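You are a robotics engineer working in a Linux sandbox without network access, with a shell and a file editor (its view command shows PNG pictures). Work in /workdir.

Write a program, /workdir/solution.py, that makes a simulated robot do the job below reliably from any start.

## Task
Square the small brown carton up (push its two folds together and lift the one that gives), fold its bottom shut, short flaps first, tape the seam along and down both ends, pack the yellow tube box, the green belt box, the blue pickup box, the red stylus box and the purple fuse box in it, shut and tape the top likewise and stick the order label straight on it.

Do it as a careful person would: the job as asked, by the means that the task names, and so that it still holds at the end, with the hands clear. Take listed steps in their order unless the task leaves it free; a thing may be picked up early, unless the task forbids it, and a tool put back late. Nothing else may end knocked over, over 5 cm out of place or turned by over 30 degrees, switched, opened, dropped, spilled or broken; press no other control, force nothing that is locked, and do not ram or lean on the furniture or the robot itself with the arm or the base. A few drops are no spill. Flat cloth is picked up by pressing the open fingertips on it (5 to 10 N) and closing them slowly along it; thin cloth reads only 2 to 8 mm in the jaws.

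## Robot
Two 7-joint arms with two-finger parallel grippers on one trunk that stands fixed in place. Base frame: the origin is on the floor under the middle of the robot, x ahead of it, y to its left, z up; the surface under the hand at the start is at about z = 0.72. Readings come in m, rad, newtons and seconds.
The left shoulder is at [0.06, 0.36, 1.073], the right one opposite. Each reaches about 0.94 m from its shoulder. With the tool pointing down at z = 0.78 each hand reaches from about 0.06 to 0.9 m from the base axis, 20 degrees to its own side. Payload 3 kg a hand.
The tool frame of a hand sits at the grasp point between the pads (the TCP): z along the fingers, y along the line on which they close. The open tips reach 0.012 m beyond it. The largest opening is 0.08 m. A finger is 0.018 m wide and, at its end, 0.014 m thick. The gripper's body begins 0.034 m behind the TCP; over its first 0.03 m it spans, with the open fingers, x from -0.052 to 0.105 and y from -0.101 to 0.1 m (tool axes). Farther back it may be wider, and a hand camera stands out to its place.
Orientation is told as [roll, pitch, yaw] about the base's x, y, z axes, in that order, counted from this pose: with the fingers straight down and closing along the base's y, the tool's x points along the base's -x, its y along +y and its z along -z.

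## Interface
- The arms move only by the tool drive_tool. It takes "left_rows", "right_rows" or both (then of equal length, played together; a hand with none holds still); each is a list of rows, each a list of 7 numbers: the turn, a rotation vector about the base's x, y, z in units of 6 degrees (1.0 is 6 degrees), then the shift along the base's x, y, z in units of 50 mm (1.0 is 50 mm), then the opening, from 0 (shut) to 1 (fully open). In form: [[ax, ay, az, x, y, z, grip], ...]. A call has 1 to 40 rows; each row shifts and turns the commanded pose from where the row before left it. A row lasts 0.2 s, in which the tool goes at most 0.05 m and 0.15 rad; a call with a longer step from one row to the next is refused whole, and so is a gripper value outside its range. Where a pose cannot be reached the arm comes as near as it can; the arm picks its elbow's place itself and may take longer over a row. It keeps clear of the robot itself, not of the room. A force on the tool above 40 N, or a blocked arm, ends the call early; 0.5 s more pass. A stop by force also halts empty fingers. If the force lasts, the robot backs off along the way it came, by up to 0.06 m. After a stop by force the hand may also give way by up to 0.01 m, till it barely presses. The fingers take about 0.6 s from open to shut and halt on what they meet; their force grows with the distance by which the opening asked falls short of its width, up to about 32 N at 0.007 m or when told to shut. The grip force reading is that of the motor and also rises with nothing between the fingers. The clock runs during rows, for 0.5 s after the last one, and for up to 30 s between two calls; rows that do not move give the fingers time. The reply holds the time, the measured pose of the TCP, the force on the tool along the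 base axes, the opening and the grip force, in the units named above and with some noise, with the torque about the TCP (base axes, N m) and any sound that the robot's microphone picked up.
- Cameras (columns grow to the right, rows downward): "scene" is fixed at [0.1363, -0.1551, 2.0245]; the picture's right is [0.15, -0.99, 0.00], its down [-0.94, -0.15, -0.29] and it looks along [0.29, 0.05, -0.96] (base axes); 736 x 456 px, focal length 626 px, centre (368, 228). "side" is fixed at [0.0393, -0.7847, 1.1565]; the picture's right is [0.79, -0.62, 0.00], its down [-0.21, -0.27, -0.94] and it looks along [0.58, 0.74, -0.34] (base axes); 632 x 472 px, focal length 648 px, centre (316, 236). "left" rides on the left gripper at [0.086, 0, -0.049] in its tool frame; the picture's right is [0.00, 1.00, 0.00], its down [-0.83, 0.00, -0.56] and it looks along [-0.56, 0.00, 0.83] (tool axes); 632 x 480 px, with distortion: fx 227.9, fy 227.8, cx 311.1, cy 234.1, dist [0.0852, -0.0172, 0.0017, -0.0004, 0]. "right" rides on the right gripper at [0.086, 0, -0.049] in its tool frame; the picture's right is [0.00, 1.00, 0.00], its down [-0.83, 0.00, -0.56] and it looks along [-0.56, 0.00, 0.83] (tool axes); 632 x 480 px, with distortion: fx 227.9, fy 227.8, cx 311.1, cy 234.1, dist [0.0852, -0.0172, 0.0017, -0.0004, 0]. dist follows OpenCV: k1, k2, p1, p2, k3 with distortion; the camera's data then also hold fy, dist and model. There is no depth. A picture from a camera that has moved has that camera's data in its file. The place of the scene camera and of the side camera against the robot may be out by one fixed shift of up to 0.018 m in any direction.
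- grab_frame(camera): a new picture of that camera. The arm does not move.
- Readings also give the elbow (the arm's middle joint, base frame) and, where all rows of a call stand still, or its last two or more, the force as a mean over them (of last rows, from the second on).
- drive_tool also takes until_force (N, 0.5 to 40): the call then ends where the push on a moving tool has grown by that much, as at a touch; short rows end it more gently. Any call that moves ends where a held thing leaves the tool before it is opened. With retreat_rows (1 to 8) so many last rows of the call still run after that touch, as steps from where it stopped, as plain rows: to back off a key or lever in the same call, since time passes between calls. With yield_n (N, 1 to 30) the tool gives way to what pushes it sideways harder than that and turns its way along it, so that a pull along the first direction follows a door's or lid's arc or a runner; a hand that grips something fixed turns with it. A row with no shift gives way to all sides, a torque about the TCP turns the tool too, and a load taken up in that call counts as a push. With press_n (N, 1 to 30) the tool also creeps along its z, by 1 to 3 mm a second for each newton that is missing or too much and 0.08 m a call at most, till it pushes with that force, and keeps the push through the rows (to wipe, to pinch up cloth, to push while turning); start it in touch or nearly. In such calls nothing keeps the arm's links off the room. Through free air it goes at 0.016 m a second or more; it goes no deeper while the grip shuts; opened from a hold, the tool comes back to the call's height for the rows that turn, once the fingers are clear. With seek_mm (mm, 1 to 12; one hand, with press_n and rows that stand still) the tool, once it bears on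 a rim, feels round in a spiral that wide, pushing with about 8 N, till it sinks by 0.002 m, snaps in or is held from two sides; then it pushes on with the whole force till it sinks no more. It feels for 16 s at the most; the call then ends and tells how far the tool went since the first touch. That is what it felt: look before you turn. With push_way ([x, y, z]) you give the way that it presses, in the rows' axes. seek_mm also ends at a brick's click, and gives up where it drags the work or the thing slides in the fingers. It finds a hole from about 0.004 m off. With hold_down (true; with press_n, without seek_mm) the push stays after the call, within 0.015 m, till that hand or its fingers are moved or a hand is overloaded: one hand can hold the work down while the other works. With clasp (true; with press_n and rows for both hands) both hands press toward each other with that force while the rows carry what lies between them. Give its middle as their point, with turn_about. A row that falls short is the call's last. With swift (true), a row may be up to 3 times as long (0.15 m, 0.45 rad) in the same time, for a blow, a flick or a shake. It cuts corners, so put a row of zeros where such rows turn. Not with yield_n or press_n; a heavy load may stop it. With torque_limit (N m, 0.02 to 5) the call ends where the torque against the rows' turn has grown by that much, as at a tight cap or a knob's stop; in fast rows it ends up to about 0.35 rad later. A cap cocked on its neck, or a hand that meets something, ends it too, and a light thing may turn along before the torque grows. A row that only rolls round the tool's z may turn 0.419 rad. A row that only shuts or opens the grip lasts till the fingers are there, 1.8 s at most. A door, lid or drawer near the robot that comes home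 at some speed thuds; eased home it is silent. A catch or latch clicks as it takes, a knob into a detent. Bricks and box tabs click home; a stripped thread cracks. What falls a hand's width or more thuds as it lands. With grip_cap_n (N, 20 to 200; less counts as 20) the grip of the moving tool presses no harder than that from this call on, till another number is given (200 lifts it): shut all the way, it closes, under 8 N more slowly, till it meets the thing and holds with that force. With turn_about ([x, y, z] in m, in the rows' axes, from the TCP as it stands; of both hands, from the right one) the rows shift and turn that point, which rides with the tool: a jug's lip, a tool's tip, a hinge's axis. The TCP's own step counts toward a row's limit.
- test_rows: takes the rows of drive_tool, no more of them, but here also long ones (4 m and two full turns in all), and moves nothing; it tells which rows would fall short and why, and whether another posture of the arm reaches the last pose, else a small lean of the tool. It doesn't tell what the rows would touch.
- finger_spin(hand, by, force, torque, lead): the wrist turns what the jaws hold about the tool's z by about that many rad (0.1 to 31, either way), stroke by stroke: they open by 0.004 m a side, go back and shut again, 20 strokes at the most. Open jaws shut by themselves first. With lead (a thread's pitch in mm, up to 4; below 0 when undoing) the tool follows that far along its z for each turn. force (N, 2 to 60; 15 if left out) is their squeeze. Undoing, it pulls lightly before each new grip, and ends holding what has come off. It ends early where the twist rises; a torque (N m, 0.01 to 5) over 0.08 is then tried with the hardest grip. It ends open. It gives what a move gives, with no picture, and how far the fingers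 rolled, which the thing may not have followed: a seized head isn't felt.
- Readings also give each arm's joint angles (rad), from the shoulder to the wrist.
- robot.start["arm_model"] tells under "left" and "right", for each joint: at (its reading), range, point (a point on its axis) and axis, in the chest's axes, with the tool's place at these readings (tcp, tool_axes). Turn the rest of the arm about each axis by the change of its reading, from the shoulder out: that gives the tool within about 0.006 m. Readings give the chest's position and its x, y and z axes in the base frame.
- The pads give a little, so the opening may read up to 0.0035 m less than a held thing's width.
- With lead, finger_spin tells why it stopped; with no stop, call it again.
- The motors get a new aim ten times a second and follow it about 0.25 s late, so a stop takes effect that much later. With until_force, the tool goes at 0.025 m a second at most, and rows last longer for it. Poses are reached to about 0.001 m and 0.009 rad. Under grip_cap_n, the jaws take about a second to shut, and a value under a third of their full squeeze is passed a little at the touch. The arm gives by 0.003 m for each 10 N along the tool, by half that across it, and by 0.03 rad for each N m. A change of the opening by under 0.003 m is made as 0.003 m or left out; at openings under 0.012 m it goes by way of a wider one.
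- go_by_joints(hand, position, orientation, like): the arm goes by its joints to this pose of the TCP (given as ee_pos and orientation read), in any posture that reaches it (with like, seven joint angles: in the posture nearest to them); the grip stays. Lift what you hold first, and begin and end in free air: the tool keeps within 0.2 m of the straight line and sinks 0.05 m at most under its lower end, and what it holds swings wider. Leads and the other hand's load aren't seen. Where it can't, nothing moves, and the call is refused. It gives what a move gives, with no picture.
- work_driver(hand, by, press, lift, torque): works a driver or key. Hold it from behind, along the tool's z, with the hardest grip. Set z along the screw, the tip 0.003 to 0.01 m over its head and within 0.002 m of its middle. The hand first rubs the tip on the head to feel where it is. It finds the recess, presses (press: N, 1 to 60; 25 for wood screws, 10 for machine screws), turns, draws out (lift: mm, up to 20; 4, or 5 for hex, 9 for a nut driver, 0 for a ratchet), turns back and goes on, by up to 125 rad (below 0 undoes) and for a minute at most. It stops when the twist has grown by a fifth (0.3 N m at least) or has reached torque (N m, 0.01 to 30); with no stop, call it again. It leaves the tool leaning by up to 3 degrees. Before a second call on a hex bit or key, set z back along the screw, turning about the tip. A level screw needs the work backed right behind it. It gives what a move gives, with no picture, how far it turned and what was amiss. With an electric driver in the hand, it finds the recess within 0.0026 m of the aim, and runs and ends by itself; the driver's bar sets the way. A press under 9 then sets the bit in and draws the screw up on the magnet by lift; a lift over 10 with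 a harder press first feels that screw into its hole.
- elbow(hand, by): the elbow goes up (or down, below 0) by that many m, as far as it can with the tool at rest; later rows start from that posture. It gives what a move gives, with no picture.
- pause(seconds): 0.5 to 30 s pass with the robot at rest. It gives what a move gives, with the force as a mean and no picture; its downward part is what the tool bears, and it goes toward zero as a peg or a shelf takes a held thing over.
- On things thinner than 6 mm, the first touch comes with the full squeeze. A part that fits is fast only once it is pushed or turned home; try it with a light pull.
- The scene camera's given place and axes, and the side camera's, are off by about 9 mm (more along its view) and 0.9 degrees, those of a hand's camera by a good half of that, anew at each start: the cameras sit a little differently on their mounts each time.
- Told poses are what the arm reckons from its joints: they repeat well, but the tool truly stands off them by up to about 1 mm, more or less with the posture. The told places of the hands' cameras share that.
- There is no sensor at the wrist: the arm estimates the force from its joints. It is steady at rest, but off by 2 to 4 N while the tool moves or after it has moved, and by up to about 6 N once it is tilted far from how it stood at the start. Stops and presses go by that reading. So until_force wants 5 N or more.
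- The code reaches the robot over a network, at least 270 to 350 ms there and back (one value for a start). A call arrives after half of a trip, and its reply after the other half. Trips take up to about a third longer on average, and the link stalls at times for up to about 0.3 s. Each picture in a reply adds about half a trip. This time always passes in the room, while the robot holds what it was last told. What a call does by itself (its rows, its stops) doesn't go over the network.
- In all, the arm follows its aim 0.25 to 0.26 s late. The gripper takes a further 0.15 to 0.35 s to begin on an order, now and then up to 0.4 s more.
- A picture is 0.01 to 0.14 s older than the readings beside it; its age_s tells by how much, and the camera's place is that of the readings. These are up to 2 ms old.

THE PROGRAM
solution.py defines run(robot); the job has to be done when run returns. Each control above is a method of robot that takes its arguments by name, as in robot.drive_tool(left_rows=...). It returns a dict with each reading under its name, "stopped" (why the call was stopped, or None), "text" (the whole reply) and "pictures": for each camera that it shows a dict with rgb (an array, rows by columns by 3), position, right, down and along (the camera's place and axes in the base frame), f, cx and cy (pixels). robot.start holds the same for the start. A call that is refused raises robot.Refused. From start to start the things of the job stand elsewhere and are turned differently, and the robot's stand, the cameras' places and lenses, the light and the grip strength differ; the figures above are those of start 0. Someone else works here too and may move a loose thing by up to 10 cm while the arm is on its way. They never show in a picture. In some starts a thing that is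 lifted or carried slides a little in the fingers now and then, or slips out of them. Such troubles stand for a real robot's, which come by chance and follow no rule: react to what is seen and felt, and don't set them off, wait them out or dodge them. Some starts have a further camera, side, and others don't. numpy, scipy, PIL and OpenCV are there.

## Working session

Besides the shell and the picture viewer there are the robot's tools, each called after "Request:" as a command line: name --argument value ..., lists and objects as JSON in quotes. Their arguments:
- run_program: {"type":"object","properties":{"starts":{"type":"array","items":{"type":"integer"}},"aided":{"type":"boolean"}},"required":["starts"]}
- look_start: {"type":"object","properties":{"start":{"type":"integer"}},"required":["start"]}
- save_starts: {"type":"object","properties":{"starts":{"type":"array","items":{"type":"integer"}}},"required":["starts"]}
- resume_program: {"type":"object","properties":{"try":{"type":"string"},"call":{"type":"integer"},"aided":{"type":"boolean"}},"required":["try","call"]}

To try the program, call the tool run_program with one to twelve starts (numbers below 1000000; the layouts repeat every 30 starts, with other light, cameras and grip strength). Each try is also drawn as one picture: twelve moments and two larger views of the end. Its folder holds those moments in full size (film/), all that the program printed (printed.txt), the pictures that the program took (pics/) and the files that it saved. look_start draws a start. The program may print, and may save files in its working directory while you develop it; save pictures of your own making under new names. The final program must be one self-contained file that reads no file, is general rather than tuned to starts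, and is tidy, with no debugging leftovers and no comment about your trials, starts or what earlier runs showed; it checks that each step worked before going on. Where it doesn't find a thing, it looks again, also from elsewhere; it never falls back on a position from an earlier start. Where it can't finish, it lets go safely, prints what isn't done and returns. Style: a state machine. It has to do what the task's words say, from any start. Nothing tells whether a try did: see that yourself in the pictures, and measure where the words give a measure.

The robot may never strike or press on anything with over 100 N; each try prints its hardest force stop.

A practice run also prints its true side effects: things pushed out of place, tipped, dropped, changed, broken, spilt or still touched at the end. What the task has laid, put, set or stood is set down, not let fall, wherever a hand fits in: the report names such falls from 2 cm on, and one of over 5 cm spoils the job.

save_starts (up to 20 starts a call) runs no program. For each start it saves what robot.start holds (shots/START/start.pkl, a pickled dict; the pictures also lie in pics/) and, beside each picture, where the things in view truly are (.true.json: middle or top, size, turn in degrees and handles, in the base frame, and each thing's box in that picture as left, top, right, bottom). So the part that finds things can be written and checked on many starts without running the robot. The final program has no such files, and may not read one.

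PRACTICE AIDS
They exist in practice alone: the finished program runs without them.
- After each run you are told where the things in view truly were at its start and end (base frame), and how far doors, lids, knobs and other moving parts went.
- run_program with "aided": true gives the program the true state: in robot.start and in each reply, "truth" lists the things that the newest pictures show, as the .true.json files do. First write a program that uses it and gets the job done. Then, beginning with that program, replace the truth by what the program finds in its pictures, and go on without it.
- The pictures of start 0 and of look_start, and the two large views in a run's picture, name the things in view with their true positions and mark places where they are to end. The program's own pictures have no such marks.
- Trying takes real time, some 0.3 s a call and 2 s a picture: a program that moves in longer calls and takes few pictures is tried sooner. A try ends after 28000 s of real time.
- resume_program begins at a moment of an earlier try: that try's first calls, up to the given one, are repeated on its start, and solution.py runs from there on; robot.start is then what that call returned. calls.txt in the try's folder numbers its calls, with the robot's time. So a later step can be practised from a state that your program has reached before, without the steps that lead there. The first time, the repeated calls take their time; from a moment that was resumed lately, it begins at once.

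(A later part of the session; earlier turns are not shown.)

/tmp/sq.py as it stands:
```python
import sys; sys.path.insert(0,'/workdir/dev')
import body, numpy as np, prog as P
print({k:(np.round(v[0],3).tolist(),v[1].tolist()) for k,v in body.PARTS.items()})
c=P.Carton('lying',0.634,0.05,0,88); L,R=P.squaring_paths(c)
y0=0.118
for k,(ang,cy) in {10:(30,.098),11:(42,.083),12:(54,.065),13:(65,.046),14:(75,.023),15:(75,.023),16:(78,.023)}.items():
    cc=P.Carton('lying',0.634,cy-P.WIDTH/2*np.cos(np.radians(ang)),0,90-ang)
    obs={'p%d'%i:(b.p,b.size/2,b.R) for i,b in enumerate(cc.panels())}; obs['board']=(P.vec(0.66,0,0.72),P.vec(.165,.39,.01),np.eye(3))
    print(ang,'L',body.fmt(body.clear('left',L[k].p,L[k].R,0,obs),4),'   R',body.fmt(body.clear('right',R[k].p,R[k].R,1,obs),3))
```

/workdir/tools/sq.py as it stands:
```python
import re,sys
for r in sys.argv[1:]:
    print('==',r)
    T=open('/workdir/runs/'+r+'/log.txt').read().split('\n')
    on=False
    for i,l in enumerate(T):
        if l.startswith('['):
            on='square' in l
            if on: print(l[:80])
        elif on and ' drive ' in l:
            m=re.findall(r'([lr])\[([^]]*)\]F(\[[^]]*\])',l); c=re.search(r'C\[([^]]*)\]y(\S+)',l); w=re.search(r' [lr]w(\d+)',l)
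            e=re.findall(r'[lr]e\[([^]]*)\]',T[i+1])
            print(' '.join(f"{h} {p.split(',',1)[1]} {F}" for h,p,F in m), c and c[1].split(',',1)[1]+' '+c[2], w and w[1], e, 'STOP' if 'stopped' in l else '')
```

Request:
run_program --starts '[3006,2011,1025,1021,2016,3025]' --aided true

```text
start 3006: the program ran to its end; ended at 66 s after 25 calls; force stops 0; side effects: none; picture: runs/100_start3006/film.png
truly, at the start (base frame, m): small brown carton middle [0.635, -0.082, 0.732], turned -90.0 degrees; yellow tube box middle [0.854, 0.085, 0.742], turned 112.0 degrees; small brown carton inside top [0.598, -0.083, 0.801], turned -90.0 degrees; green belt box middle [0.705, 0.105, 0.741], turned -90.0 degrees; blue pickup box middle [0.819, 0.2, 0.745], turned 20.0 degrees; red stylus box middle [0.62, 0.07, 0.743], turned -90.0 degrees; purple fuse box middle [0.554, 0.093, 0.741], turned 40.0 degrees; order label middle [0.723, -0.408, 0.805], turned -90.0 degrees; small brown carton back bottom flap middle [0.557, -0.217, 0.74], turned to 0.0 degrees (shut 90.0, open 0.0); small brown carton back wall middle [0.635, -0.217, 0.74], turned to 178.0 degrees (shut 90.0, open 0.0); small brown carton front bottom flap middle [0.557, -0.082, 0.732], turned to 0.0 degrees (shut 90.0, open 0.0); packing job board middle [0.66, -0.2, 0.725], turned -90.0 degrees; small brown carton left bottom flap middle [0.561, -0.05, 0.738], turned to 0.0 degrees (shut 90.0, open 0.0); small brown carton back top flap middle [0.713, -0.217, 0.74], turned to 0.0 degrees (shut 90.0, open 0.0); small brown carton left wall middle [0.635, -0.05, 0.738], turned to 2.0 degrees (shut 90.0, open 0.0); small brown carton front top flap middle [0.713, -0.082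, 0.732], turned to 0.0 degrees (shut 90.0, open 0.0)
truly, at the end (base frame, m): small brown carton middle [0.635, -0.082, 0.732], turned -90.0 degrees; yellow tube box middle [0.854, 0.085, 0.742], turned 112.0 degrees; small brown carton inside top [0.598, -0.083, 0.801], turned -90.0 degrees; green belt box middle [0.705, 0.105, 0.741], turned -90.0 degrees; blue pickup box middle [0.819, 0.2, 0.745], turned 20.0 degrees; red stylus box middle [0.62, 0.07, 0.743], turned -90.0 degrees; purple fuse box middle [0.554, 0.093, 0.741], turned 40.0 degrees; order label middle [0.723, -0.408, 0.805], turned -90.0 degrees; red tape gun middle [0.661, -0.535, 0.759], turned 180.0 degrees; small brown carton left wall middle [0.635, -0.05, 0.738], turned to 2.0 degrees (shut 90.0, open 0.0); label feeder middle [0.761, -0.408, 0.767], turned -90.0 degrees; small brown carton left top flap middle [0.709, -0.05, 0.738], turned to 0.0 degrees (shut 90.0, open 0.0); small brown carton left bottom flap middle [0.561, -0.05, 0.738], turned to 0.0 degrees (shut 90.0, open 0.0); small brown carton front top flap middle [0.713, -0.082, 0.732], turned to 0.0 degrees (shut 90.0, open 0.0); small brown carton front bottom flap middle [0.557, -0.082, 0.732], turned to 0.0 degrees (shut 90.0, open 0.0); small brown carton right wall middle [0.635, -0.25, 0.734], turned to 2.0 degrees (shut 90.0, open 0.0)
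truly, parts that move: small brown carton back bottom flap turns from 90 (shut) to 0 (open) degrees: 0 at the start, 0 to 0 on the way, 0 at the end; small brown carton back wall turns from 90 (shut) to 0 (open) degrees: 178 at the start, 178 to 178 on the way, 178 at the end; small brown carton front bottom flap turns from 90 (shut) to 0 (open) degrees: 0 at the start, 0 to 0 on the way, 0 at the end; small brown carton left bottom flap turns from 90 (shut) to 0 (open) degrees: 0 at the start, 0 to 0 on the way, 0 at the end; small brown carton back top flap turns from 90 (shut) to 0 (open) degrees: 0 at the start, 0 to 0 on the way, 0 at the end; small brown carton left wall turns from 90 (shut) to 0 (open) degrees: 2 at the start, 2 to 2 on the way, 2 at the end; small brown carton front top flap turns from 90 (shut) to 0 (open) degrees: 0 at the start, 0 to 0 on the way, 0 at the end; small brown carton left top flap turns from 90 (shut) to 0 (open) degrees: 0 at the start, 0 to 0 on the way, 0 at the end
In 'clear': there is no way to take the yellow tube box
In 'clear': there is no way to take the yellow tube box
stop at clear there is no way to take the yellow tube box

start 2011: the program ran to its end; ended at 98 s after 38 calls; force stops 0; side effects: none; picture: runs/100_start2011/film.png
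truly, at the start (base frame, m): small brown carton middle [0.635, 0.118, 0.732], turned -90.0 degrees; yellow tube box middle [0.857, 0.286, 0.742], turned 63.0 degrees; small brown carton inside top [0.598, 0.117, 0.801], turned -90.0 degrees; green belt box middle [0.705, 0.305, 0.741], turned -90.0 degrees; blue pickup box middle [0.538, 0.398, 0.745], turned 97.0 degrees; red stylus box middle [0.62, 0.27, 0.743], turned -90.0 degrees; purple fuse box middle [0.562, 0.3, 0.741], turned -116.0 degrees; order label middle [0.723, -0.208, 0.805], turned -90.0 degrees; small brown carton back wall middle [0.635, -0.017, 0.74], turned to 178.0 degrees (shut 90.0, open 0.0); small brown carton back bottom flap middle [0.557, -0.017, 0.74], turned to 0.0 degrees (shut 90.0, open 0.0); small brown carton right bottom flap middle [0.561, -0.05, 0.734], turned to -0.0 degrees (shut 90.0, open 0.0); small brown carton back top flap middle [0.713, -0.017, 0.74], turned to 0.0 degrees (shut 90.0, open 0.0); packing job board middle [0.66, 0.0, 0.725], turned -90.0 degrees; small brown carton front bottom flap middle [0.557, 0.118, 0.732], turned to 0.0 degrees (shut 90.0, open 0.0); small brown carton left wall middle [0.635, 0.15, 0.738], turned to 2.0 degrees (shut 90.0, open 0.0); small brown carton left bottom flap middle [0.561, 0.15, 0.738], turned to 0.0 degrees (shut 90.0, open 0.0)
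truly, at the end (base frame, m): small brown carton middle [0.636, 0.027, 0.732], turned -90.0 degrees; yellow tube box middle [0.775, 0.458, 0.737], turned 93.0 degrees; small brown carton inside top [0.599, 0.027, 0.801], turned -90.0 degrees; green belt box middle [0.705, 0.305, 0.741], turned -90.0 degrees; blue pickup box middle [0.538, 0.398, 0.745], turned 97.0 degrees; red stylus box middle [0.652, 0.31, 0.743], turned -88.0 degrees; purple fuse box middle [0.562, 0.3, 0.741], turned -116.0 degrees; order label middle [0.723, -0.208, 0.805], turned -90.0 degrees; small brown carton back wall middle [0.636, 0.019, 0.87], turned to 93.8 degrees (shut 90.0, open 0.0); small brown carton back bottom flap middle [0.558, 0.019, 0.87], turned to 0.0 degrees (shut 90.0, open 0.0); small brown carton back top flap middle [0.713, 0.019, 0.87], turned to 0.0 degrees (shut 90.0, open 0.0); small brown carton left wall middle [0.636, 0.125, 0.801], turned to 86.2 degrees (shut 90.0, open 0.0); small brown carton right wall middle [0.636, -0.079, 0.801], turned to 86.2 degrees (shut 90.0, open 0.0); small brown carton left bottom flap middle [0.562, 0.125, 0.801], turned to 0.0 degrees (shut 90.0, open 0.0); small brown carton left top flap middle [0.709, 0.125, 0.801], turned to 0.0 degrees (shut 90.0, open 0.0); small brown carton right top flap middle [0.709, -0.079, 0.801], turned to 0.0 degrees (shut 90.0, open 0.0)
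truly, parts that move: small brown carton back wall turns from 90 (shut) to 0 (open) degrees: 178 at the start, 89.1 to 178 on the way, 93.8 at the end; small brown carton back bottom flap turns from 90 (shut) to 0 (open) degrees: 0 at the start, 0 to 0 on the way, 0 at the end; small brown carton right bottom flap turns from 90 (shut) to 0 (open) degrees: -0 at the start, -0 to -0 on the way, 0 at the end; small brown carton back top flap turns from 90 (shut) to 0 (open) degrees: 0 at the start, 0 to 0 on the way, 0 at the end; small brown carton front bottom flap turns from 90 (shut) to 0 (open) degrees: 0 at the start, 0 to 0 on the way, 0 at the end; small brown carton left wall turns from 90 (shut) to 0 (open) degrees: 2 at the start, 2 to 90.9 on the way, 86.2 at the end; small brown carton left bottom flap turns from 90 (shut) to 0 (open) degrees: 0 at the start, 0 to 0 on the way, 0 at the end; small brown carton left top flap turns from 90 (shut) to 0 (open) degrees: 0 at the start, 0 to 0 on the way, 0 at the end

start 1025: the program ran to its end; ended at 101 s after 37 calls; force stops 0; side effects: none; picture: runs/100_start1025/film.png
truly, at the start (base frame, m): small brown carton middle [0.635, 0.018, 0.732], turned -90.0 degrees; yellow tube box middle [0.79, 0.027, 0.747], turned 74.0 degrees; small brown carton inside top [0.598, 0.017, 0.801], turned -90.0 degrees; green belt box middle [0.705, 0.205, 0.741], turned -90.0 degrees; blue pickup box middle [0.62, 0.25, 0.747], turned -90.0 degrees; red stylus box middle [0.62, 0.17, 0.743], turned -90.0 degrees; purple fuse box middle [0.54, 0.205, 0.741], turned -90.0 degrees; order label middle [0.723, -0.308, 0.805], turned -90.0 degrees; small brown carton right bottom flap middle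 [0.561, -0.15, 0.734], turned to -0.0 degrees (shut 90.0, open 0.0); small brown carton back wall middle [0.635, -0.117, 0.74], turned to 178.0 degrees (shut 90.0, open 0.0); small brown carton back bottom flap middle [0.557, -0.117, 0.74], turned to 0.0 degrees (shut 90.0, open 0.0); label feeder middle [0.761, -0.308, 0.767], turned -90.0 degrees; small brown carton back top flap middle [0.713, -0.117, 0.74], turned to 0.0 degrees (shut 90.0, open 0.0); packing job board middle [0.66, -0.1, 0.725], turned -90.0 degrees; red tape gun middle [0.661, -0.435, 0.759], turned 180.0 degrees; small brown carton front bottom flap middle [0.557, 0.018, 0.732], turned to 0.0 degrees (shut 90.0, open 0.0)
truly, at the end (base frame, m): small brown carton middle [0.636, -0.072, 0.732], turned -90.0 degrees; yellow tube box middle [0.772, 0.36, 0.737], turned 89.0 degrees; small brown carton inside top [0.599, -0.072, 0.801], turned -90.0 degrees; green belt box middle [0.705, 0.205, 0.741], turned -90.0 degrees; blue pickup box middle [0.62, 0.25, 0.747], turned -90.0 degrees; red stylus box middle [0.62, 0.17, 0.743], turned -90.0 degrees; purple fuse box middle [0.54, 0.205, 0.741], turned -90.0 degrees; order label middle [0.723, -0.308, 0.805], turned -90.0 degrees; small brown carton back wall middle [0.636, -0.081, 0.87], turned to 94.0 degrees (shut 90.0, open 0.0); small brown carton back bottom flap middle [0.559, -0.082, 0.87], turned to 0.0 degrees (shut 90.0, open 0.0); small brown carton back top flap middle [0.714, -0.081, 0.87], turned to 0.0 degrees (shut 90.0, open 0.0); small brown carton left wall middle [0.636, 0.025, 0.801], turned to 86.0 degrees (shut 90.0, open 0.0); small brown carton right wall middle [0.637, -0.179, 0.801], turned to 86.0 degrees (shut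 90.0, open 0.0); small brown carton left bottom flap middle [0.562, 0.025, 0.801], turned to 0.0 degrees (shut 90.0, open 0.0); small brown carton left top flap middle [0.71, 0.025, 0.801], turned to 0.0 degrees (shut 90.0, open 0.0); small brown carton right top flap middle [0.71, -0.178, 0.801], turned to -0.0 degrees (shut 90.0, open 0.0)
truly, parts that move: small brown carton right bottom flap turns from 90 (shut) to 0 (open) degrees: -0 at the start, -0 to -0 on the way, -0 at the end; small brown carton back wall turns from 90 (shut) to 0 (open) degrees: 178 at the start, 89.8 to 178 on the way, 94 at the end; small brown carton back bottom flap turns from 90 (shut) to 0 (open) degrees: 0 at the start, 0 to 0 on the way, 0 at the end; small brown carton back top flap turns from 90 (shut) to 0 (open) degrees: 0 at the start, 0 to 0 on the way, 0 at the end; small brown carton front bottom flap turns from 90 (shut) to 0 (open) degrees: 0 at the start, 0 to 0 on the way, 0 at the end; small brown carton left bottom flap turns from 90 (shut) to 0 (open) degrees: 0 at the start, 0 to 0 on the way, 0 at the end; small brown carton left wall turns from 90 (shut) to 0 (open) degrees: 2 at the start, 2 to 90.2 on the way, 86 at the end; small brown carton left top flap turns from 90 (shut) to 0 (open) degrees: 0 at the start, 0 to 0 on the way, 0 at the end

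start 1021: the program ran to its end; ended at 133 s after 55 calls; force stops 0; side effects: none; picture: runs/100_start1021/film.png
truly, at the start (base frame, m): small brown carton middle [0.635, 0.118, 0.732], turned -90.0 degrees; yellow tube box middle [0.857, 0.286, 0.742], turned 63.0 degrees; small brown carton inside top [0.598, 0.117, 0.801], turned -90.0 degrees; green belt box middle [0.705, 0.305, 0.741], turned -90.0 degrees; blue pickup box middle [0.538, 0.398, 0.745], turned 97.0 degrees; red stylus box middle [0.62, 0.27, 0.743], turned -90.0 degrees; purple fuse box middle [0.562, 0.3, 0.741], turned -116.0 degrees; order label middle [0.723, -0.208, 0.805], turned -90.0 degrees; small brown carton back bottom flap middle [0.557, -0.017, 0.74], turned to 0.0 degrees (shut 90.0, open 0.0); small brown carton right bottom flap middle [0.561, -0.05, 0.734], turned to -0.0 degrees (shut 90.0, open 0.0); small brown carton back wall middle [0.635, -0.017, 0.74], turned to 178.0 degrees (shut 90.0, open 0.0); small brown carton right wall middle [0.635, -0.05, 0.734], turned to 2.0 degrees (shut 90.0, open 0.0); packing job board middle [0.66, 0.0, 0.725], turned -90.0 degrees; small brown carton front bottom flap middle [0.557, 0.118, 0.732], turned to 0.0 degrees (shut 90.0, open 0.0); small brown carton right top flap middle [0.709, -0.05, 0.734], turned to -0.0 degrees (shut 90.0, open 0.0); small brown carton left bottom flap middle [0.561, 0.15, 0.738], turned to 0.0 degrees (shut 90.0, open 0.0)
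truly, at the end (base frame, m): yellow tube box middle [0.773, 0.46, 0.737], turned 89.0 degrees; small brown carton inside top [0.6, 0.026, 0.801], turned -90.0 degrees; green belt box middle [0.705, 0.305, 0.741], turned -90.0 degrees; blue pickup box middle [0.538, 0.398, 0.745], turned 97.0 degrees; red stylus box middle [0.627, 0.33, 0.743], turned -91.0 degrees; purple fuse box middle [0.562, 0.3, 0.741], turned -116.0 degrees; order label middle [0.723, -0.208, 0.805], turned -90.0 degrees; small brown carton back wall middle [0.637, 0.019, 0.87], turned to 93.0 degrees (shut 90.0, open 0.0); small brown carton back bottom flap middle [0.56, 0.019, 0.87], turned to 0.0 degrees (shut 90.0, open 0.0); small brown carton back top flap middle [0.715, 0.019, 0.87], turned to 0.0 degrees (shut 90.0, open 0.0); small brown carton left wall middle [0.637, 0.125, 0.801], turned to 87.0 degrees (shut 90.0, open 0.0); small brown carton right wall middle [0.637, -0.079, 0.801], turned to 87.0 degrees (shut 90.0, open 0.0); small brown carton left bottom flap middle [0.563, 0.125, 0.801], turned to 0.0 degrees (shut 90.0, open 0.0); small brown carton left top flap middle [0.711, 0.125, 0.801], turned to 0.0 degrees (shut 90.0, open 0.0); small brown carton right bottom flap middle [0.564, -0.079, 0.801], turned to -0.0 degrees (shut 90.0, open 0.0); small brown carton right top flap middle [0.711, -0.079, 0.801], turned to -0.0 degrees (shut 90.0, open 0.0)
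truly, parts that move: small brown carton back bottom flap turns from 90 (shut) to 0 (open) degrees: 0 at the start, 0 to 0 on the way, 0 at the end; small brown carton right bottom flap turns from 90 (shut) to 0 (open) degrees: -0 at the start, -0 to -0 on the way, -0 at the end; small brown carton back wall turns from 90 (shut) to 0 (open) degrees: 178 at the start, 88 to 178 on the way, 93 at the end; small brown carton right wall turns from 90 (shut) to 0 (open) degrees: 2 at the start, 2 to 92 on the way, 87 at the end; small brown carton front bottom flap turns from 90 (shut) to 0 (open) degrees: 0 at the start, 0 to 0 on the way, 0 at the end; small brown carton right top flap turns from 90 (shut) to 0 (open) degrees: -0 at the start, -0 to -0 on the way, -0 at the end; small brown carton left bottom flap turns from 90 (shut) to 0 (open) degrees: 0 at the start, 0 to 0 on the way, 0 at the end; small brown carton left wall turns from 90 (shut) to 0 (open) degrees: 2 at the start, 2 to 92 on the way, 87 at the end
In 'clear': the fingers met something at the yellow tube box

start 2016: the program ran to its end; ended at 85 s after 36 calls; force stops 0; side effects: none; picture: runs/100_start2016/film.png
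truly, at the start (base frame, m): small brown carton middle [0.635, -0.082, 0.732], turned -90.0 degrees; yellow tube box middle [0.854, 0.085, 0.742], turned 112.0 degrees; small brown carton inside top [0.598, -0.083, 0.801], turned -90.0 degrees; green belt box middle [0.705, 0.105, 0.741], turned -90.0 degrees; blue pickup box middle [0.819, 0.2, 0.745], turned 20.0 degrees; red stylus box middle [0.62, 0.07, 0.743], turned -90.0 degrees; purple fuse box middle [0.554, 0.093, 0.741], turned 40.0 degrees; order label middle [0.723, -0.408, 0.805], turned -90.0 degrees; small brown carton right bottom flap middle [0.561, -0.25, 0.734], turned to -0.0 degrees (shut 90.0, open 0.0); small brown carton back bottom flap middle [0.557, -0.217, 0.74], turned to 0.0 degrees (shut 90.0, open 0.0); small brown carton back wall middle [0.635, -0.217, 0.74], turned to 178.0 degrees (shut 90.0, open 0.0); label feeder middle [0.761, -0.408, 0.767], turned -90.0 degrees; small brown carton back top flap middle [0.713, -0.217, 0.74], turned to 0.0 degrees (shut 90.0, open 0.0); packing job board middle [0.66, -0.2, 0.725], turned -90.0 degrees; red tape gun middle [0.661, -0.535, 0.759], turned 180.0 degrees; small brown carton front bottom flap middle [0.557, -0.082, 0.732], turned to 0.0 degrees (shut 90.0, open 0.0)
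truly, at the end (base frame, m): small brown carton middle [0.635, -0.082, 0.732], turned -90.0 degrees; yellow tube box middle [0.871, 0.066, 0.737], turned 104.0 degrees; small brown carton inside top [0.598, -0.083, 0.801], turned -90.0 degrees; green belt box middle [0.705, 0.105, 0.741], turned -90.0 degrees; blue pickup box middle [0.819, 0.2, 0.745], turned 20.0 degrees; red stylus box middle [0.62, 0.07, 0.743], turned -90.0 degrees; purple fuse box middle [0.554, 0.093, 0.741], turned 40.0 degrees; order label middle [0.723, -0.408, 0.805], turned -90.0 degrees; red tape gun middle [0.661, -0.535, 0.759], turned 180.0 degrees; small brown carton left wall middle [0.635, -0.05, 0.738], turned to 2.0 degrees (shut 90.0, open 0.0); label feeder middle [0.761, -0.408, 0.767], turned -90.0 degrees; small brown carton left bottom flap middle [0.561, -0.05, 0.738], turned to 0.0 degrees (shut 90.0, open 0.0); small brown carton left top flap middle [0.709, -0.05, 0.738], turned to 0.0 degrees (shut 90.0, open 0.0); small brown carton front bottom flap middle [0.557, -0.082, 0.732], turned to 0.0 degrees (shut 90.0, open 0.0); small brown carton front top flap middle [0.713, -0.083, 0.732], turned to 0.0 degrees (shut 90.0, open 0.0); small brown carton right wall middle [0.635, -0.25, 0.734], turned to 2.0 degrees (shut 90.0, open 0.0)
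truly, parts that move: small brown carton right bottom flap turns from 90 (shut) to 0 (open) degrees: -0 at the start, -0 to -0 on the way, -0 at the end; small brown carton back bottom flap turns from 90 (shut) to 0 (open) degrees: 0 at the start, 0 to 0 on the way, 0 at the end; small brown carton back wall turns from 90 (shut) to 0 (open) degrees: 178 at the start, 178 to 178 on the way, 178 at the end; small brown carton back top flap turns from 90 (shut) to 0 (open) degrees: 0 at the start, 0 to 0 on the way, 0 at the end; small brown carton front bottom flap turns from 90 (shut) to 0 (open) degrees: 0 at the start, 0 to 0 on the way, 0 at the end; small brown carton left bottom flap turns from 90 (shut) to 0 (open) degrees: 0 at the start, 0 to 0 on the way, 0 at the end; small brown carton left wall turns from 90 (shut) to 0 (open) degrees: 2 at the start, 2 to 2 on the way, 2 at the end; small brown carton left top flap turns from 90 (shut) to 0 (open) degrees: 0 at the start, 0 to 0 on the way, 0 at the end
In 'clear': the yellow tube box is not between the fingers
In 'clear': there is no way to take the yellow tube box
stop at clear there is no way to take the yellow tube box

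start 3025: the program ran to its end; ended at 75 s after 23 calls; force stops 0; side effects: none; picture: runs/100_start3025/film.png
truly, at the start (base frame, m): small brown carton middle [0.435, 0.018, 0.732], turned -90.0 degrees; yellow tube box middle [0.585, 0.205, 0.747], turned -90.0 degrees; small brown carton inside top [0.398, 0.017, 0.801], turned -90.0 degrees; green belt box middle [0.505, 0.205, 0.741], turned -90.0 degrees; blue pickup box middle [0.42, 0.25, 0.747], turned -90.0 degrees; red stylus box middle [0.42, 0.17, 0.743], turned -90.0 degrees; purple fuse box middle [0.34, 0.205, 0.741], turned -90.0 degrees; order label middle [0.523, -0.308, 0.805], turned -90.0 degrees; carton leaflet middle [0.733, -0.1, 0.853], turned -90.0 degrees; small brown carton back top flap middle [0.513, -0.117, 0.74], turned to 0.0 degrees (shut 90.0, open 0.0); label feeder middle [0.561, -0.308, 0.767], turned -90.0 degrees; small brown carton front top flap middle [0.513, 0.018, 0.732], turned to 0.0 degrees (shut 90.0, open 0.0); packing job board middle [0.46, -0.1, 0.725], turned -90.0 degrees; small brown carton back wall middle [0.435, -0.117, 0.74], turned to 178.0 degrees (shut 90.0, open 0.0); small brown carton left top flap middle [0.509, 0.05, 0.738], turned to 0.0 degrees (shut 90.0, open 0.0); small brown carton left wall middle [0.435, 0.05, 0.738], turned to 2.0 degrees (shut 90.0, open 0.0)
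truly, at the end (base frame, m): small brown carton middle [0.435, -0.07, 0.732], turned -90.0 degrees; yellow tube box middle [0.585, 0.205, 0.747], turned -90.0 degrees; small brown carton inside top [0.398, -0.07, 0.801], turned -90.0 degrees; green belt box middle [0.505, 0.205, 0.741], turned -90.0 degrees; blue pickup box middle [0.42, 0.25, 0.747], turned -90.0 degrees; red stylus box middle [0.42, 0.17, 0.743], turned -90.0 degrees; purple fuse box middle [0.34, 0.205, 0.741], turned -90.0 degrees; order label middle [0.523, -0.308, 0.805], turned -90.0 degrees; small brown carton back wall middle [0.435, -0.081, 0.87], turned to 94.7 degrees (shut 90.0, open 0.0); small brown carton back top flap middle [0.513, -0.082, 0.87], turned to 0.0 degrees (shut 90.0, open 0.0); small brown carton back bottom flap middle [0.357, -0.081, 0.87], turned to 0.0 degrees (shut 90.0, open 0.0); small brown carton left wall middle [0.436, 0.026, 0.801], turned to 85.3 degrees (shut 90.0, open 0.0); small brown carton right wall middle [0.434, -0.177, 0.801], turned to 85.3 degrees (shut 90.0, open 0.0); small brown carton left top flap middle [0.509, 0.026, 0.801], turned to 0.0 degrees (shut 90.0, open 0.0); small brown carton left bottom flap middle [0.362, 0.027, 0.801], turned to 0.0 degrees (shut 90.0, open 0.0); small brown carton right top flap middle [0.508, -0.178, 0.801], turned to 0.0 degrees (shut 90.0, open 0.0)
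truly, parts that move: small brown carton back top flap turns from 90 (shut) to 0 (open) degrees: 0 at the start, 0 to 0 on the way, 0 at the end; small brown carton front top flap turns from 90 (shut) to 0 (open) degrees: 0 at the start, 0 to 0 on the way, 0 at the end; small brown carton back wall turns from 90 (shut) to 0 (open) degrees: 178 at the start, 89.6 to 178 on the way, 94.7 at the end; small brown carton left top flap turns from 90 (shut) to 0 (open) degrees: 0 at the start, 0 to 0 on the way, 0 at the end; small brown carton left wall turns from 90 (shut) to 0 (open) degrees: 2 at the start, 2 to 90.4 on the way, 85.3 at the end; small brown carton left bottom flap turns from 90 (shut) to 0 (open) degrees: 0 at the start, 0 to 0 on the way, 0 at the end; small brown carton front bottom flap turns from 90 (shut) to 0 (open) degrees: 0 at the start, 0 to 0 on the way, 0 at the end; small brown carton right wall turns from 90 (shut) to 0 (open) degrees: 2 at the start, 2 to 90.4 on the way, 85.3 at the end
```

```bash
cd /workdir; python3 tools/sq.py $(cd runs; ls -d 100_*)
```

```text
== 100_start1021
[5] square t=91 lying 0.635 0.050 y-0.2 s87 [0 0 0 0]
l 0.2307,0.7435 [1,-1,2] r -0.0849,0.7567 [1,1,1] 0.118,0.732 -90t0 2 ['-0.1,-0.8,-1.0', '-0.7,0.8,-1.2'] 
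l 0.2262,0.7435 [0,19,3] r -0.0796,0.7563 [-2,-20,2] 0.118,0.732 -90t0 2 ['0.5,9.7,-1.0', '0.2,-8.9,-1.6'] 
l 0.1592,0.748 [4,9,1] r -0.0827,0.8711 [-2,-6,10] 0.045,0.738 -90t3 65 [] 
l 0.1416,0.7478 [2,9,0] r -0.0824,0.8796 [0,-3,8] 0.027,0.738 -90t3 73 ['1.7,4.8,-0.6', '1.1,-0.8,2.6'] 
l 0.1697,0.7879 [2,-2,2] r -0.0294,0.8824 [1,-1,13] 0.026,0.732 -90t0 92 ['-0.9,-2.1,-0.5', '0.9,1.1,5.9'] 
l 0.215,0.9073 [1,-3,1] r -0.0336,0.9014 [1,1,-1] 0.026,0.732 -90t0 87 [] 
l 0.215,0.9072 [2,-2,1] r -0.0456,0.9308 [0,2,-2] 0.026,0.732 -90t0 87 ['-0.5,-1.8,-1.2', '-0.8,1.4,-1.3'] 
== 100_start1025
[3] square t=58 lying 0.635 -0.050 y0.2 s88 [0 0 0 0]
l 0.1306,0.7434 [0,0,0] r -0.1865,0.7567 [1,0,1] 0.017,0.732 -90t0 2 ['0.1,-0.8,-1.1', '0.7,-0.6,-0.9'] 
l 0.1256,0.7436 [-1,17,2] r -0.1804,0.7563 [0,-18,0] 0.017,0.732 -90t0 2 ['1.2,9.2,-0.9', '2.1,-9.5,-1.3'] 
l 0.0647,0.7473 [1,8,-1] r -0.1849,0.8667 [-1,-5,6] -0.049,0.737 -90t3 60 [] 
l 0.0405,0.7469 [1,8,-1] r -0.1845,0.8792 [-1,-3,6] -0.074,0.737 -90t3 72 ['0.9,3.8,-1.5', '2.1,-2.8,2.2'] 
l 0.0706,0.788 [0,-1,-1] r -0.1314,0.8823 [0,-2,14] -0.072,0.732 -90t0 90 ['-0.4,-1.1,-0.4', '2.3,-0.8,5.8'] 
l 0.1162,0.9073 [1,-1,-1] r -0.1355,0.9007 [0,0,-1] -0.072,0.732 -90t0 86 [] 
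l 0.1162,0.9073 [0,-2,0] r -0.1476,0.9308 [0,0,-1] -0.072,0.732 -90t0 86 ['-0.1,-0.5,-1.1', '0.5,-0.5,-1.3'] 
== 100_start2011
[3] square t=56 lying 0.636 0.051 y0.0 s88 [0 0 0 0]
l 0.2313,0.7434 [-1,1,0] r -0.0862,0.7568 [1,3,1] 0.118,0.732 -90t0 2 ['-0.1,-0.7,-1.1', '0.9,-0.9,-0.5'] 
l 0.2262,0.7438 [-2,20,2] r -0.0804,0.7565 [1,-15,3] 0.117,0.732 -90t0 2 ['0.1,9.2,-0.7', '2.5,-10.1,-0.8'] 
l 0.1654,0.7481 [0,9,-2] r -0.0847,0.8664 [1,-4,6] 0.051,0.738 -91t3 61 [] 
l 0.1417,0.7474 [1,7,-2] r -0.0845,0.8787 [2,-2,7] 0.027,0.738 -90t3 72 ['0.8,4.4,-1.0', '2.0,-3.3,1.7'] 
l 0.1713,0.7875 [-1,-1,-1] r -0.0312,0.8822 [2,-2,13] 0.027,0.732 -90t0 91 ['-0.6,-1.0,-0.9', '2.8,-1.2,5.7'] 
l 0.2156,0.9075 [-1,-2,-2] r -0.0357,0.9014 [1,2,0] 0.027,0.732 -90t0 86 [] 
l 0.2156,0.9073 [-1,-2,-2] r -0.0476,0.9308 [0,2,0] 0.027,0.732 -90t0 86 ['-0.5,-1.7,-1.1', '0.7,-1.1,-1.3'] 
== 100_start2016
== 100_start3006
== 100_start3025
[1] square t=15 lying 0.436 -0.050 y-0.1 s88 [0 0 0 0]
l 0.1326,0.7446 [0,-2,1] r -0.1857,0.7572 [1,2,1] 0.018,0.732 -90t0 2 ['-0.1,1.3,0.1', '0.7,0.3,0.6'] 
l 0.1261,0.7445 [0,21,5] r -0.179,0.7564 [0,-21,4] 0.018,0.732 -90t0 2 ['0.3,9.8,0.0', '-0.2,-8.0,-0.2'] 
l 0.0652,0.7489 [1,12,0] r -0.1839,0.866 [0,-7,8] -0.048,0.738 -91t3 60 [] 
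l 0.0408,0.7485 [0,10,0] r -0.1828,0.8791 [-1,-5,7] -0.073,0.738 -91t4 73 ['1.9,4.2,0.1', '0.4,-1.0,2.1'] 
l 0.0717,0.7883 [1,0,1] r -0.1301,0.8824 [-2,-3,14] -0.071,0.732 -90t0 90 ['0.5,0.1,-0.1', '0.7,0.6,5.9'] 
l 0.1168,0.909 [0,0,1] r -0.1352,0.9025 [-1,2,-2] -0.07,0.732 -90t0 85 [] 
l 0.1168,0.9089 [0,0,1] r -0.1472,0.9316 [2,2,-1] -0.07,0.732 -90t0 85 ['0.2,0.2,0.5', '0.1,0.0,-0.5'] 
```

```bash
cd /workdir; cat src/40_grasps.py; tools/l.sh 100_start2016 8 40 200 | cut -c1-200; grep -l "yellow" runs/0[6-9]*_start{1006,1036,2016,1001,1031,2011,1021,66,61,3001}/printed.txt 2>/dev/null; ls -d runs/*_start{1026,2016,1021,2011,66,61,6,1,3001} 2>/dev/null | tr '\n' ' '
```

```text
# -------------------------------------------------------------------------------------- grasps

LEFT_SHOULDER = vec(0.06, 0.36, 1.073)
SPARE_OPENING = 0.018


def surface_points(middle, size, spacing=0.012):
    """Points all over a block that lies along the axes."""
    grids = [np.linspace(-s / 2, s / 2, max(2, int(s / spacing) + 1)) for s in size]
    points = np.array(list(itertools.product(*grids)))
    return points[np.isclose(np.abs(points), np.divide(size, 2)).any(axis=1)] + middle


HAND_POINTS = np.vstack([
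    surface_points((0, 0, -0.05), (0.042, 0.204, 0.032)),
    surface_points((0, 0, -0.1), (0.06, 0.204, 0.068), 0.02),
    surface_points((-0.041, 0, -0.062), (0.022, 0.04, 0.048)),
    surface_points((0.093, 0, -0.06), (0.036, 0.036, 0.036)),
    surface_points((0, 0, -0.2), (0.1, 0.1, 0.14), 0.03)])
FINGER_POINTS = np.vstack([surface_points((0, 0.007, 0), (0.018, 0.014, 0.024), 0.007),
                           surface_points((0, 0.0135, -0.023), (0.018, 0.027, 0.022), 0.009)])


def clearance(pose, obstacles):
    """How far the hand stays from the obstacles, at a pose and on its way there and away."""
    finger = FINGER_POINTS + Y * pose.opening / 2
    points = np.vstack([HAND_POINTS, finger, finger * vec(1, -1, 1)]) @ pose.R.T
    places = (pose, pose.back(0.025), pose.back(0.06), pose + Z * 0.03)
    points = np.vstack([points + place.p for place in places])
    return min(block.distance(points).min() for block in obstacles)


def stretch(pose):
    """How far from the shoulder the left wrist has to be for a pose."""
    wrist = pose.back(0.207).p - LEFT_SHOULDER
    along = wrist @ pose.R[:, 2]
    return math.hypot(along, np.linalg.norm(wrist - along * pose.R[:, 2]) - 0.088)


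def effort(pose, obstacles):
    """How awkward a pose is for the left hand, or None if it cannot be taken."""
    twist = abs(heading("left", pose.R) + 60 - bearing(pose.p - LEFT_SHOULDER))
    if twist > 150 or max(stretch(pose), stretch(pose + Z * 0.1)) > 0.705:
        return None
    room = clearance(pose, obstacles)
    if room < 0.002:
        return None
    return twist / 180 + max(0, stretch(pose) - 0.66) * 20 + max(0, 0.008 - room) * 200


@dataclass
class Grip:
    """A way to hold a box, told in the box's own axes so that it holds wherever the box is.

    With a roll or a yaw the jaws meet the box askew and straighten it as they shut. A box that
    lies on the wrong face is set down leaning, so that it falls on the right one.
    """
    quarter_turns: int
    depth: float
    offset: float = 0.0     # of the fingers from the box's middle, toward the camera
    pitch: float = 0.0
    roll: float = 0.0
    yaw: float = 0.0
    lean: tuple = (0.0, 0.0, 0.0)       # a rotation vector

    def width(self, box):
        return box.size[1 - self.quarter_turns % 2]

    def oddness(self):
        return (abs(self.offset) * 20 - self.depth * 120 + abs(self.pitch) / 40
                + abs(self.roll) / 12 + abs(self.yaw) / 15)

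    def pose(self, box):
        width, (s, c) = self.width(box), sincos(abs(self.yaw))
        depth = self.depth + width / 2 * sincos(abs(self.roll))[0]
        R = box.R @ downward(azimuth(90 * self.quarter_turns + self.yaw))
        point = box.point(0, 0, box.size[2] / 2 - depth) + R[:, 0] * self.offset
        R = R @ rot(Y, self.pitch) @ rot(X, self.roll)
        return tip(point, R, (width + 2 * FINGER_EDGE * s) / c + SPARE_OPENING)


def packing_reach(item):
    """Where along the seam the hand goes for an item, clear of both standing short flaps."""
    return math.copysign(np.clip(abs(item.near), 0.017, 0.043), item.near)


def packing_grips(box, item):
    """The grips with which a box can go straight into its place."""
    depth = 0.012 if item.base else 0.007 + (item.size[2] - 0.026) / 2
    offset = abs(item.near) - abs(packing_reach(item))
    grips = [Grip(k, depth, offset) for k in range(4)]
    return [grip for grip in grips if abs(grip.width(box) - item.size[1]) < 0.002]


def turning_grips(box, item):
    """The grips with which a box can be tipped over on to the face on which it is packed."""
    short = int(np.argmin(np.abs(box.size[:2] - item.size[2])))
    lean = (Y, X)[short] * (math.atan2(box.size[short], box.size[2]) + 0.22)
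    floor = [Block(-Z, np.eye(3), vec(2, 2, 2))]
    grips = [Grip(k, depth, pitch=pitch, lean=tuple(lean * way)) for k, depth, pitch, way
             in itertools.product(range(4), (0.014, 0.009), (0, -18, 18, -35, 35), (1, -1))]
    return [grip for grip in grips if grip.pose(box).opening <= OPEN and clearance(
        grip.pose(resting(np.zeros(3), turn(grip.lean), box.size)), floor) > 0.003]


def resting(point, R, size):
    """A box with these axes that stands on a level floor, with its middle over a point of it."""
    return Block(point + Z * (np.abs(R[2]) @ size / 2), R, size)


def moving_grips(box):
    """All grips with which a box can be put somewhere else."""
    grips = [Grip(k, depth, end * (box.size[k % 2] / 2 - 0.014), pitch, roll, yaw)
             for k, depth, end, pitch, roll, yaw in itertools.product(
                 range(4), (0.014, 0.009), (0, -1, 1), (0, -18, 18, -35, 35, -50, 50),
                 range(-30, 31, 10), (0, -13, 13))]
    return [grip for grip in grips if grip.pose(box).opening <= OPEN]


def ranked(grips, box, obstacles):
    """The best grips that the left hand can take, the easiest first."""
    near = [block for block in obstacles if block.distance(box.p) < 0.25]
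    costs = ((effort(grip.pose(box), near), grip) for grip in sorted(grips, key=Grip.oddness))
    costs = ((cost + grip.oddness(), grip) for cost, grip in costs if cost is not None)
    return [grip for _, grip in sorted(itertools.islice(costs, 40), key=FIRST)]


 #10 t36 r[.6356,-.4502,.9801]F[0,0,0]w.0801 C[.635,-.082,.732]y-90t0 | G0
 #12 t40 l[.8061,.1476,.8313]F[4,-1,0]w.057 C[.635,-.082,.732]y-90t0 | G0
 #15 t44 l[.8243,.126,.778]F[2,-2,1]w.057 C[.635,-.082,.732]y-90t0 | G0
 #16 t47 l[.8327,.1136,.7518]F[2,-2,1]w.057 C[.635,-.082,.732]y-90t0 | G0
 #17 t49 l[.8327,.1139,.7521]F[2,-2,1]w.0 C[.635,-.082,.732]y-90t0 | G0
 TROUBLE the yellow tube box is not between the fingers
 #18 t53 l[.8338,.1145,1.0589]F[2,0,2]w.0099 C[.635,-.082,.732]y-90t0 | G0
 #19 t55 r[.6347,-.45,1.0603]F[-1,1,-1]w.0801 C[.635,-.082,.732]y-90t0 | G0
[2] assess t=55 lying .635 -.150 y-.0 s88 [0 0 0 0]
 #20 t59 l[.6352,-.0003,.9804]F[1,-3,1]w.0801 r[.6354,-.2997,.9796]F[0,-1,0]w.0801 C[.635,-.082,.732]y-90t0 | G0
 #21 t61 go_by l[.6346,-.0003,.9795]F[1,-3,1]w.0801 C[.635,-.082,.732]y-90t0
[3] clear t=61 lying .635 -.150 y.2 s87 [0 0 0 0]
 #24 t66 r[.6351,-.4511,.9797]F[0,1,-1]w.0801 C[.635,-.082,.732]y-90t0 | G0
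 #25 t69 l[.5993,.0819,1.0295]F[2,-1,0]w.0801 C[.635,-.082,.732]y-90t0 | G0
 #26 t71 go_by l[.5992,.0808,1.0299]F[0,0,0]w.0801 C[.635,-.082,.732]y-90t0
 TROUBLE there is no way to take the yellow tube box
 #28 t73 l[.5992,.0812,1.0296]F[0,0,0]w.0801 C[.635,-.082,.732]y-90t0 | G0
 #29 t75 r[.6351,-.4509,1.06]F[-1,0,0]w.0801 C[.635,-.082,.732]y-90t0 | G0
[4] assess t=75 lying .635 -.150 y.2 s87 [0 0 0 0]
 #30 t78 l[.6341,-.0008,.9806]F[1,-1,3]w.0801 r[.635,-.2991,.9788]F[0,0,0]w.0801 C[.635,-.082,.732]y-90t0 | G0
[5] clear t=78 lying .635 -.150 y.2 s87 [0 0 0 0]
 #33 t83 r[.6364,-.4511,.9811]F[1,1,-1]w.0801 C[.635,-.082,.732]y-90t0 | G0
 TROUBLE there is no way to take the yellow tube box
END t=83 grip .1

runs/023_start1 runs/048_start1 runs/048_start6 runs/052_start1 runs/053_start6 runs/056_start6 runs/057_start1 runs/057_start6 runs/058_start1 runs/059_start1 runs/059_start6 runs/060_start1 runs/061_start1 runs/061_start6 runs/063_start1 runs/063_start6 runs/064_start1 runs/064_start6 runs/065_start1 runs/065_start6 runs/066_start1 runs/067_start1 runs/067_start6 runs/068_start1 runs/069_start1 runs/072_start1 runs/073_start1 runs/074_start1 runs/076_start61 runs/076_start66 runs/090_start2011 runs/090_start2016 runs/095_start3001 runs/098_start2011 runs/099_start2011 runs/100_start1021 runs/100_start2011 runs/100_start2016 
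```

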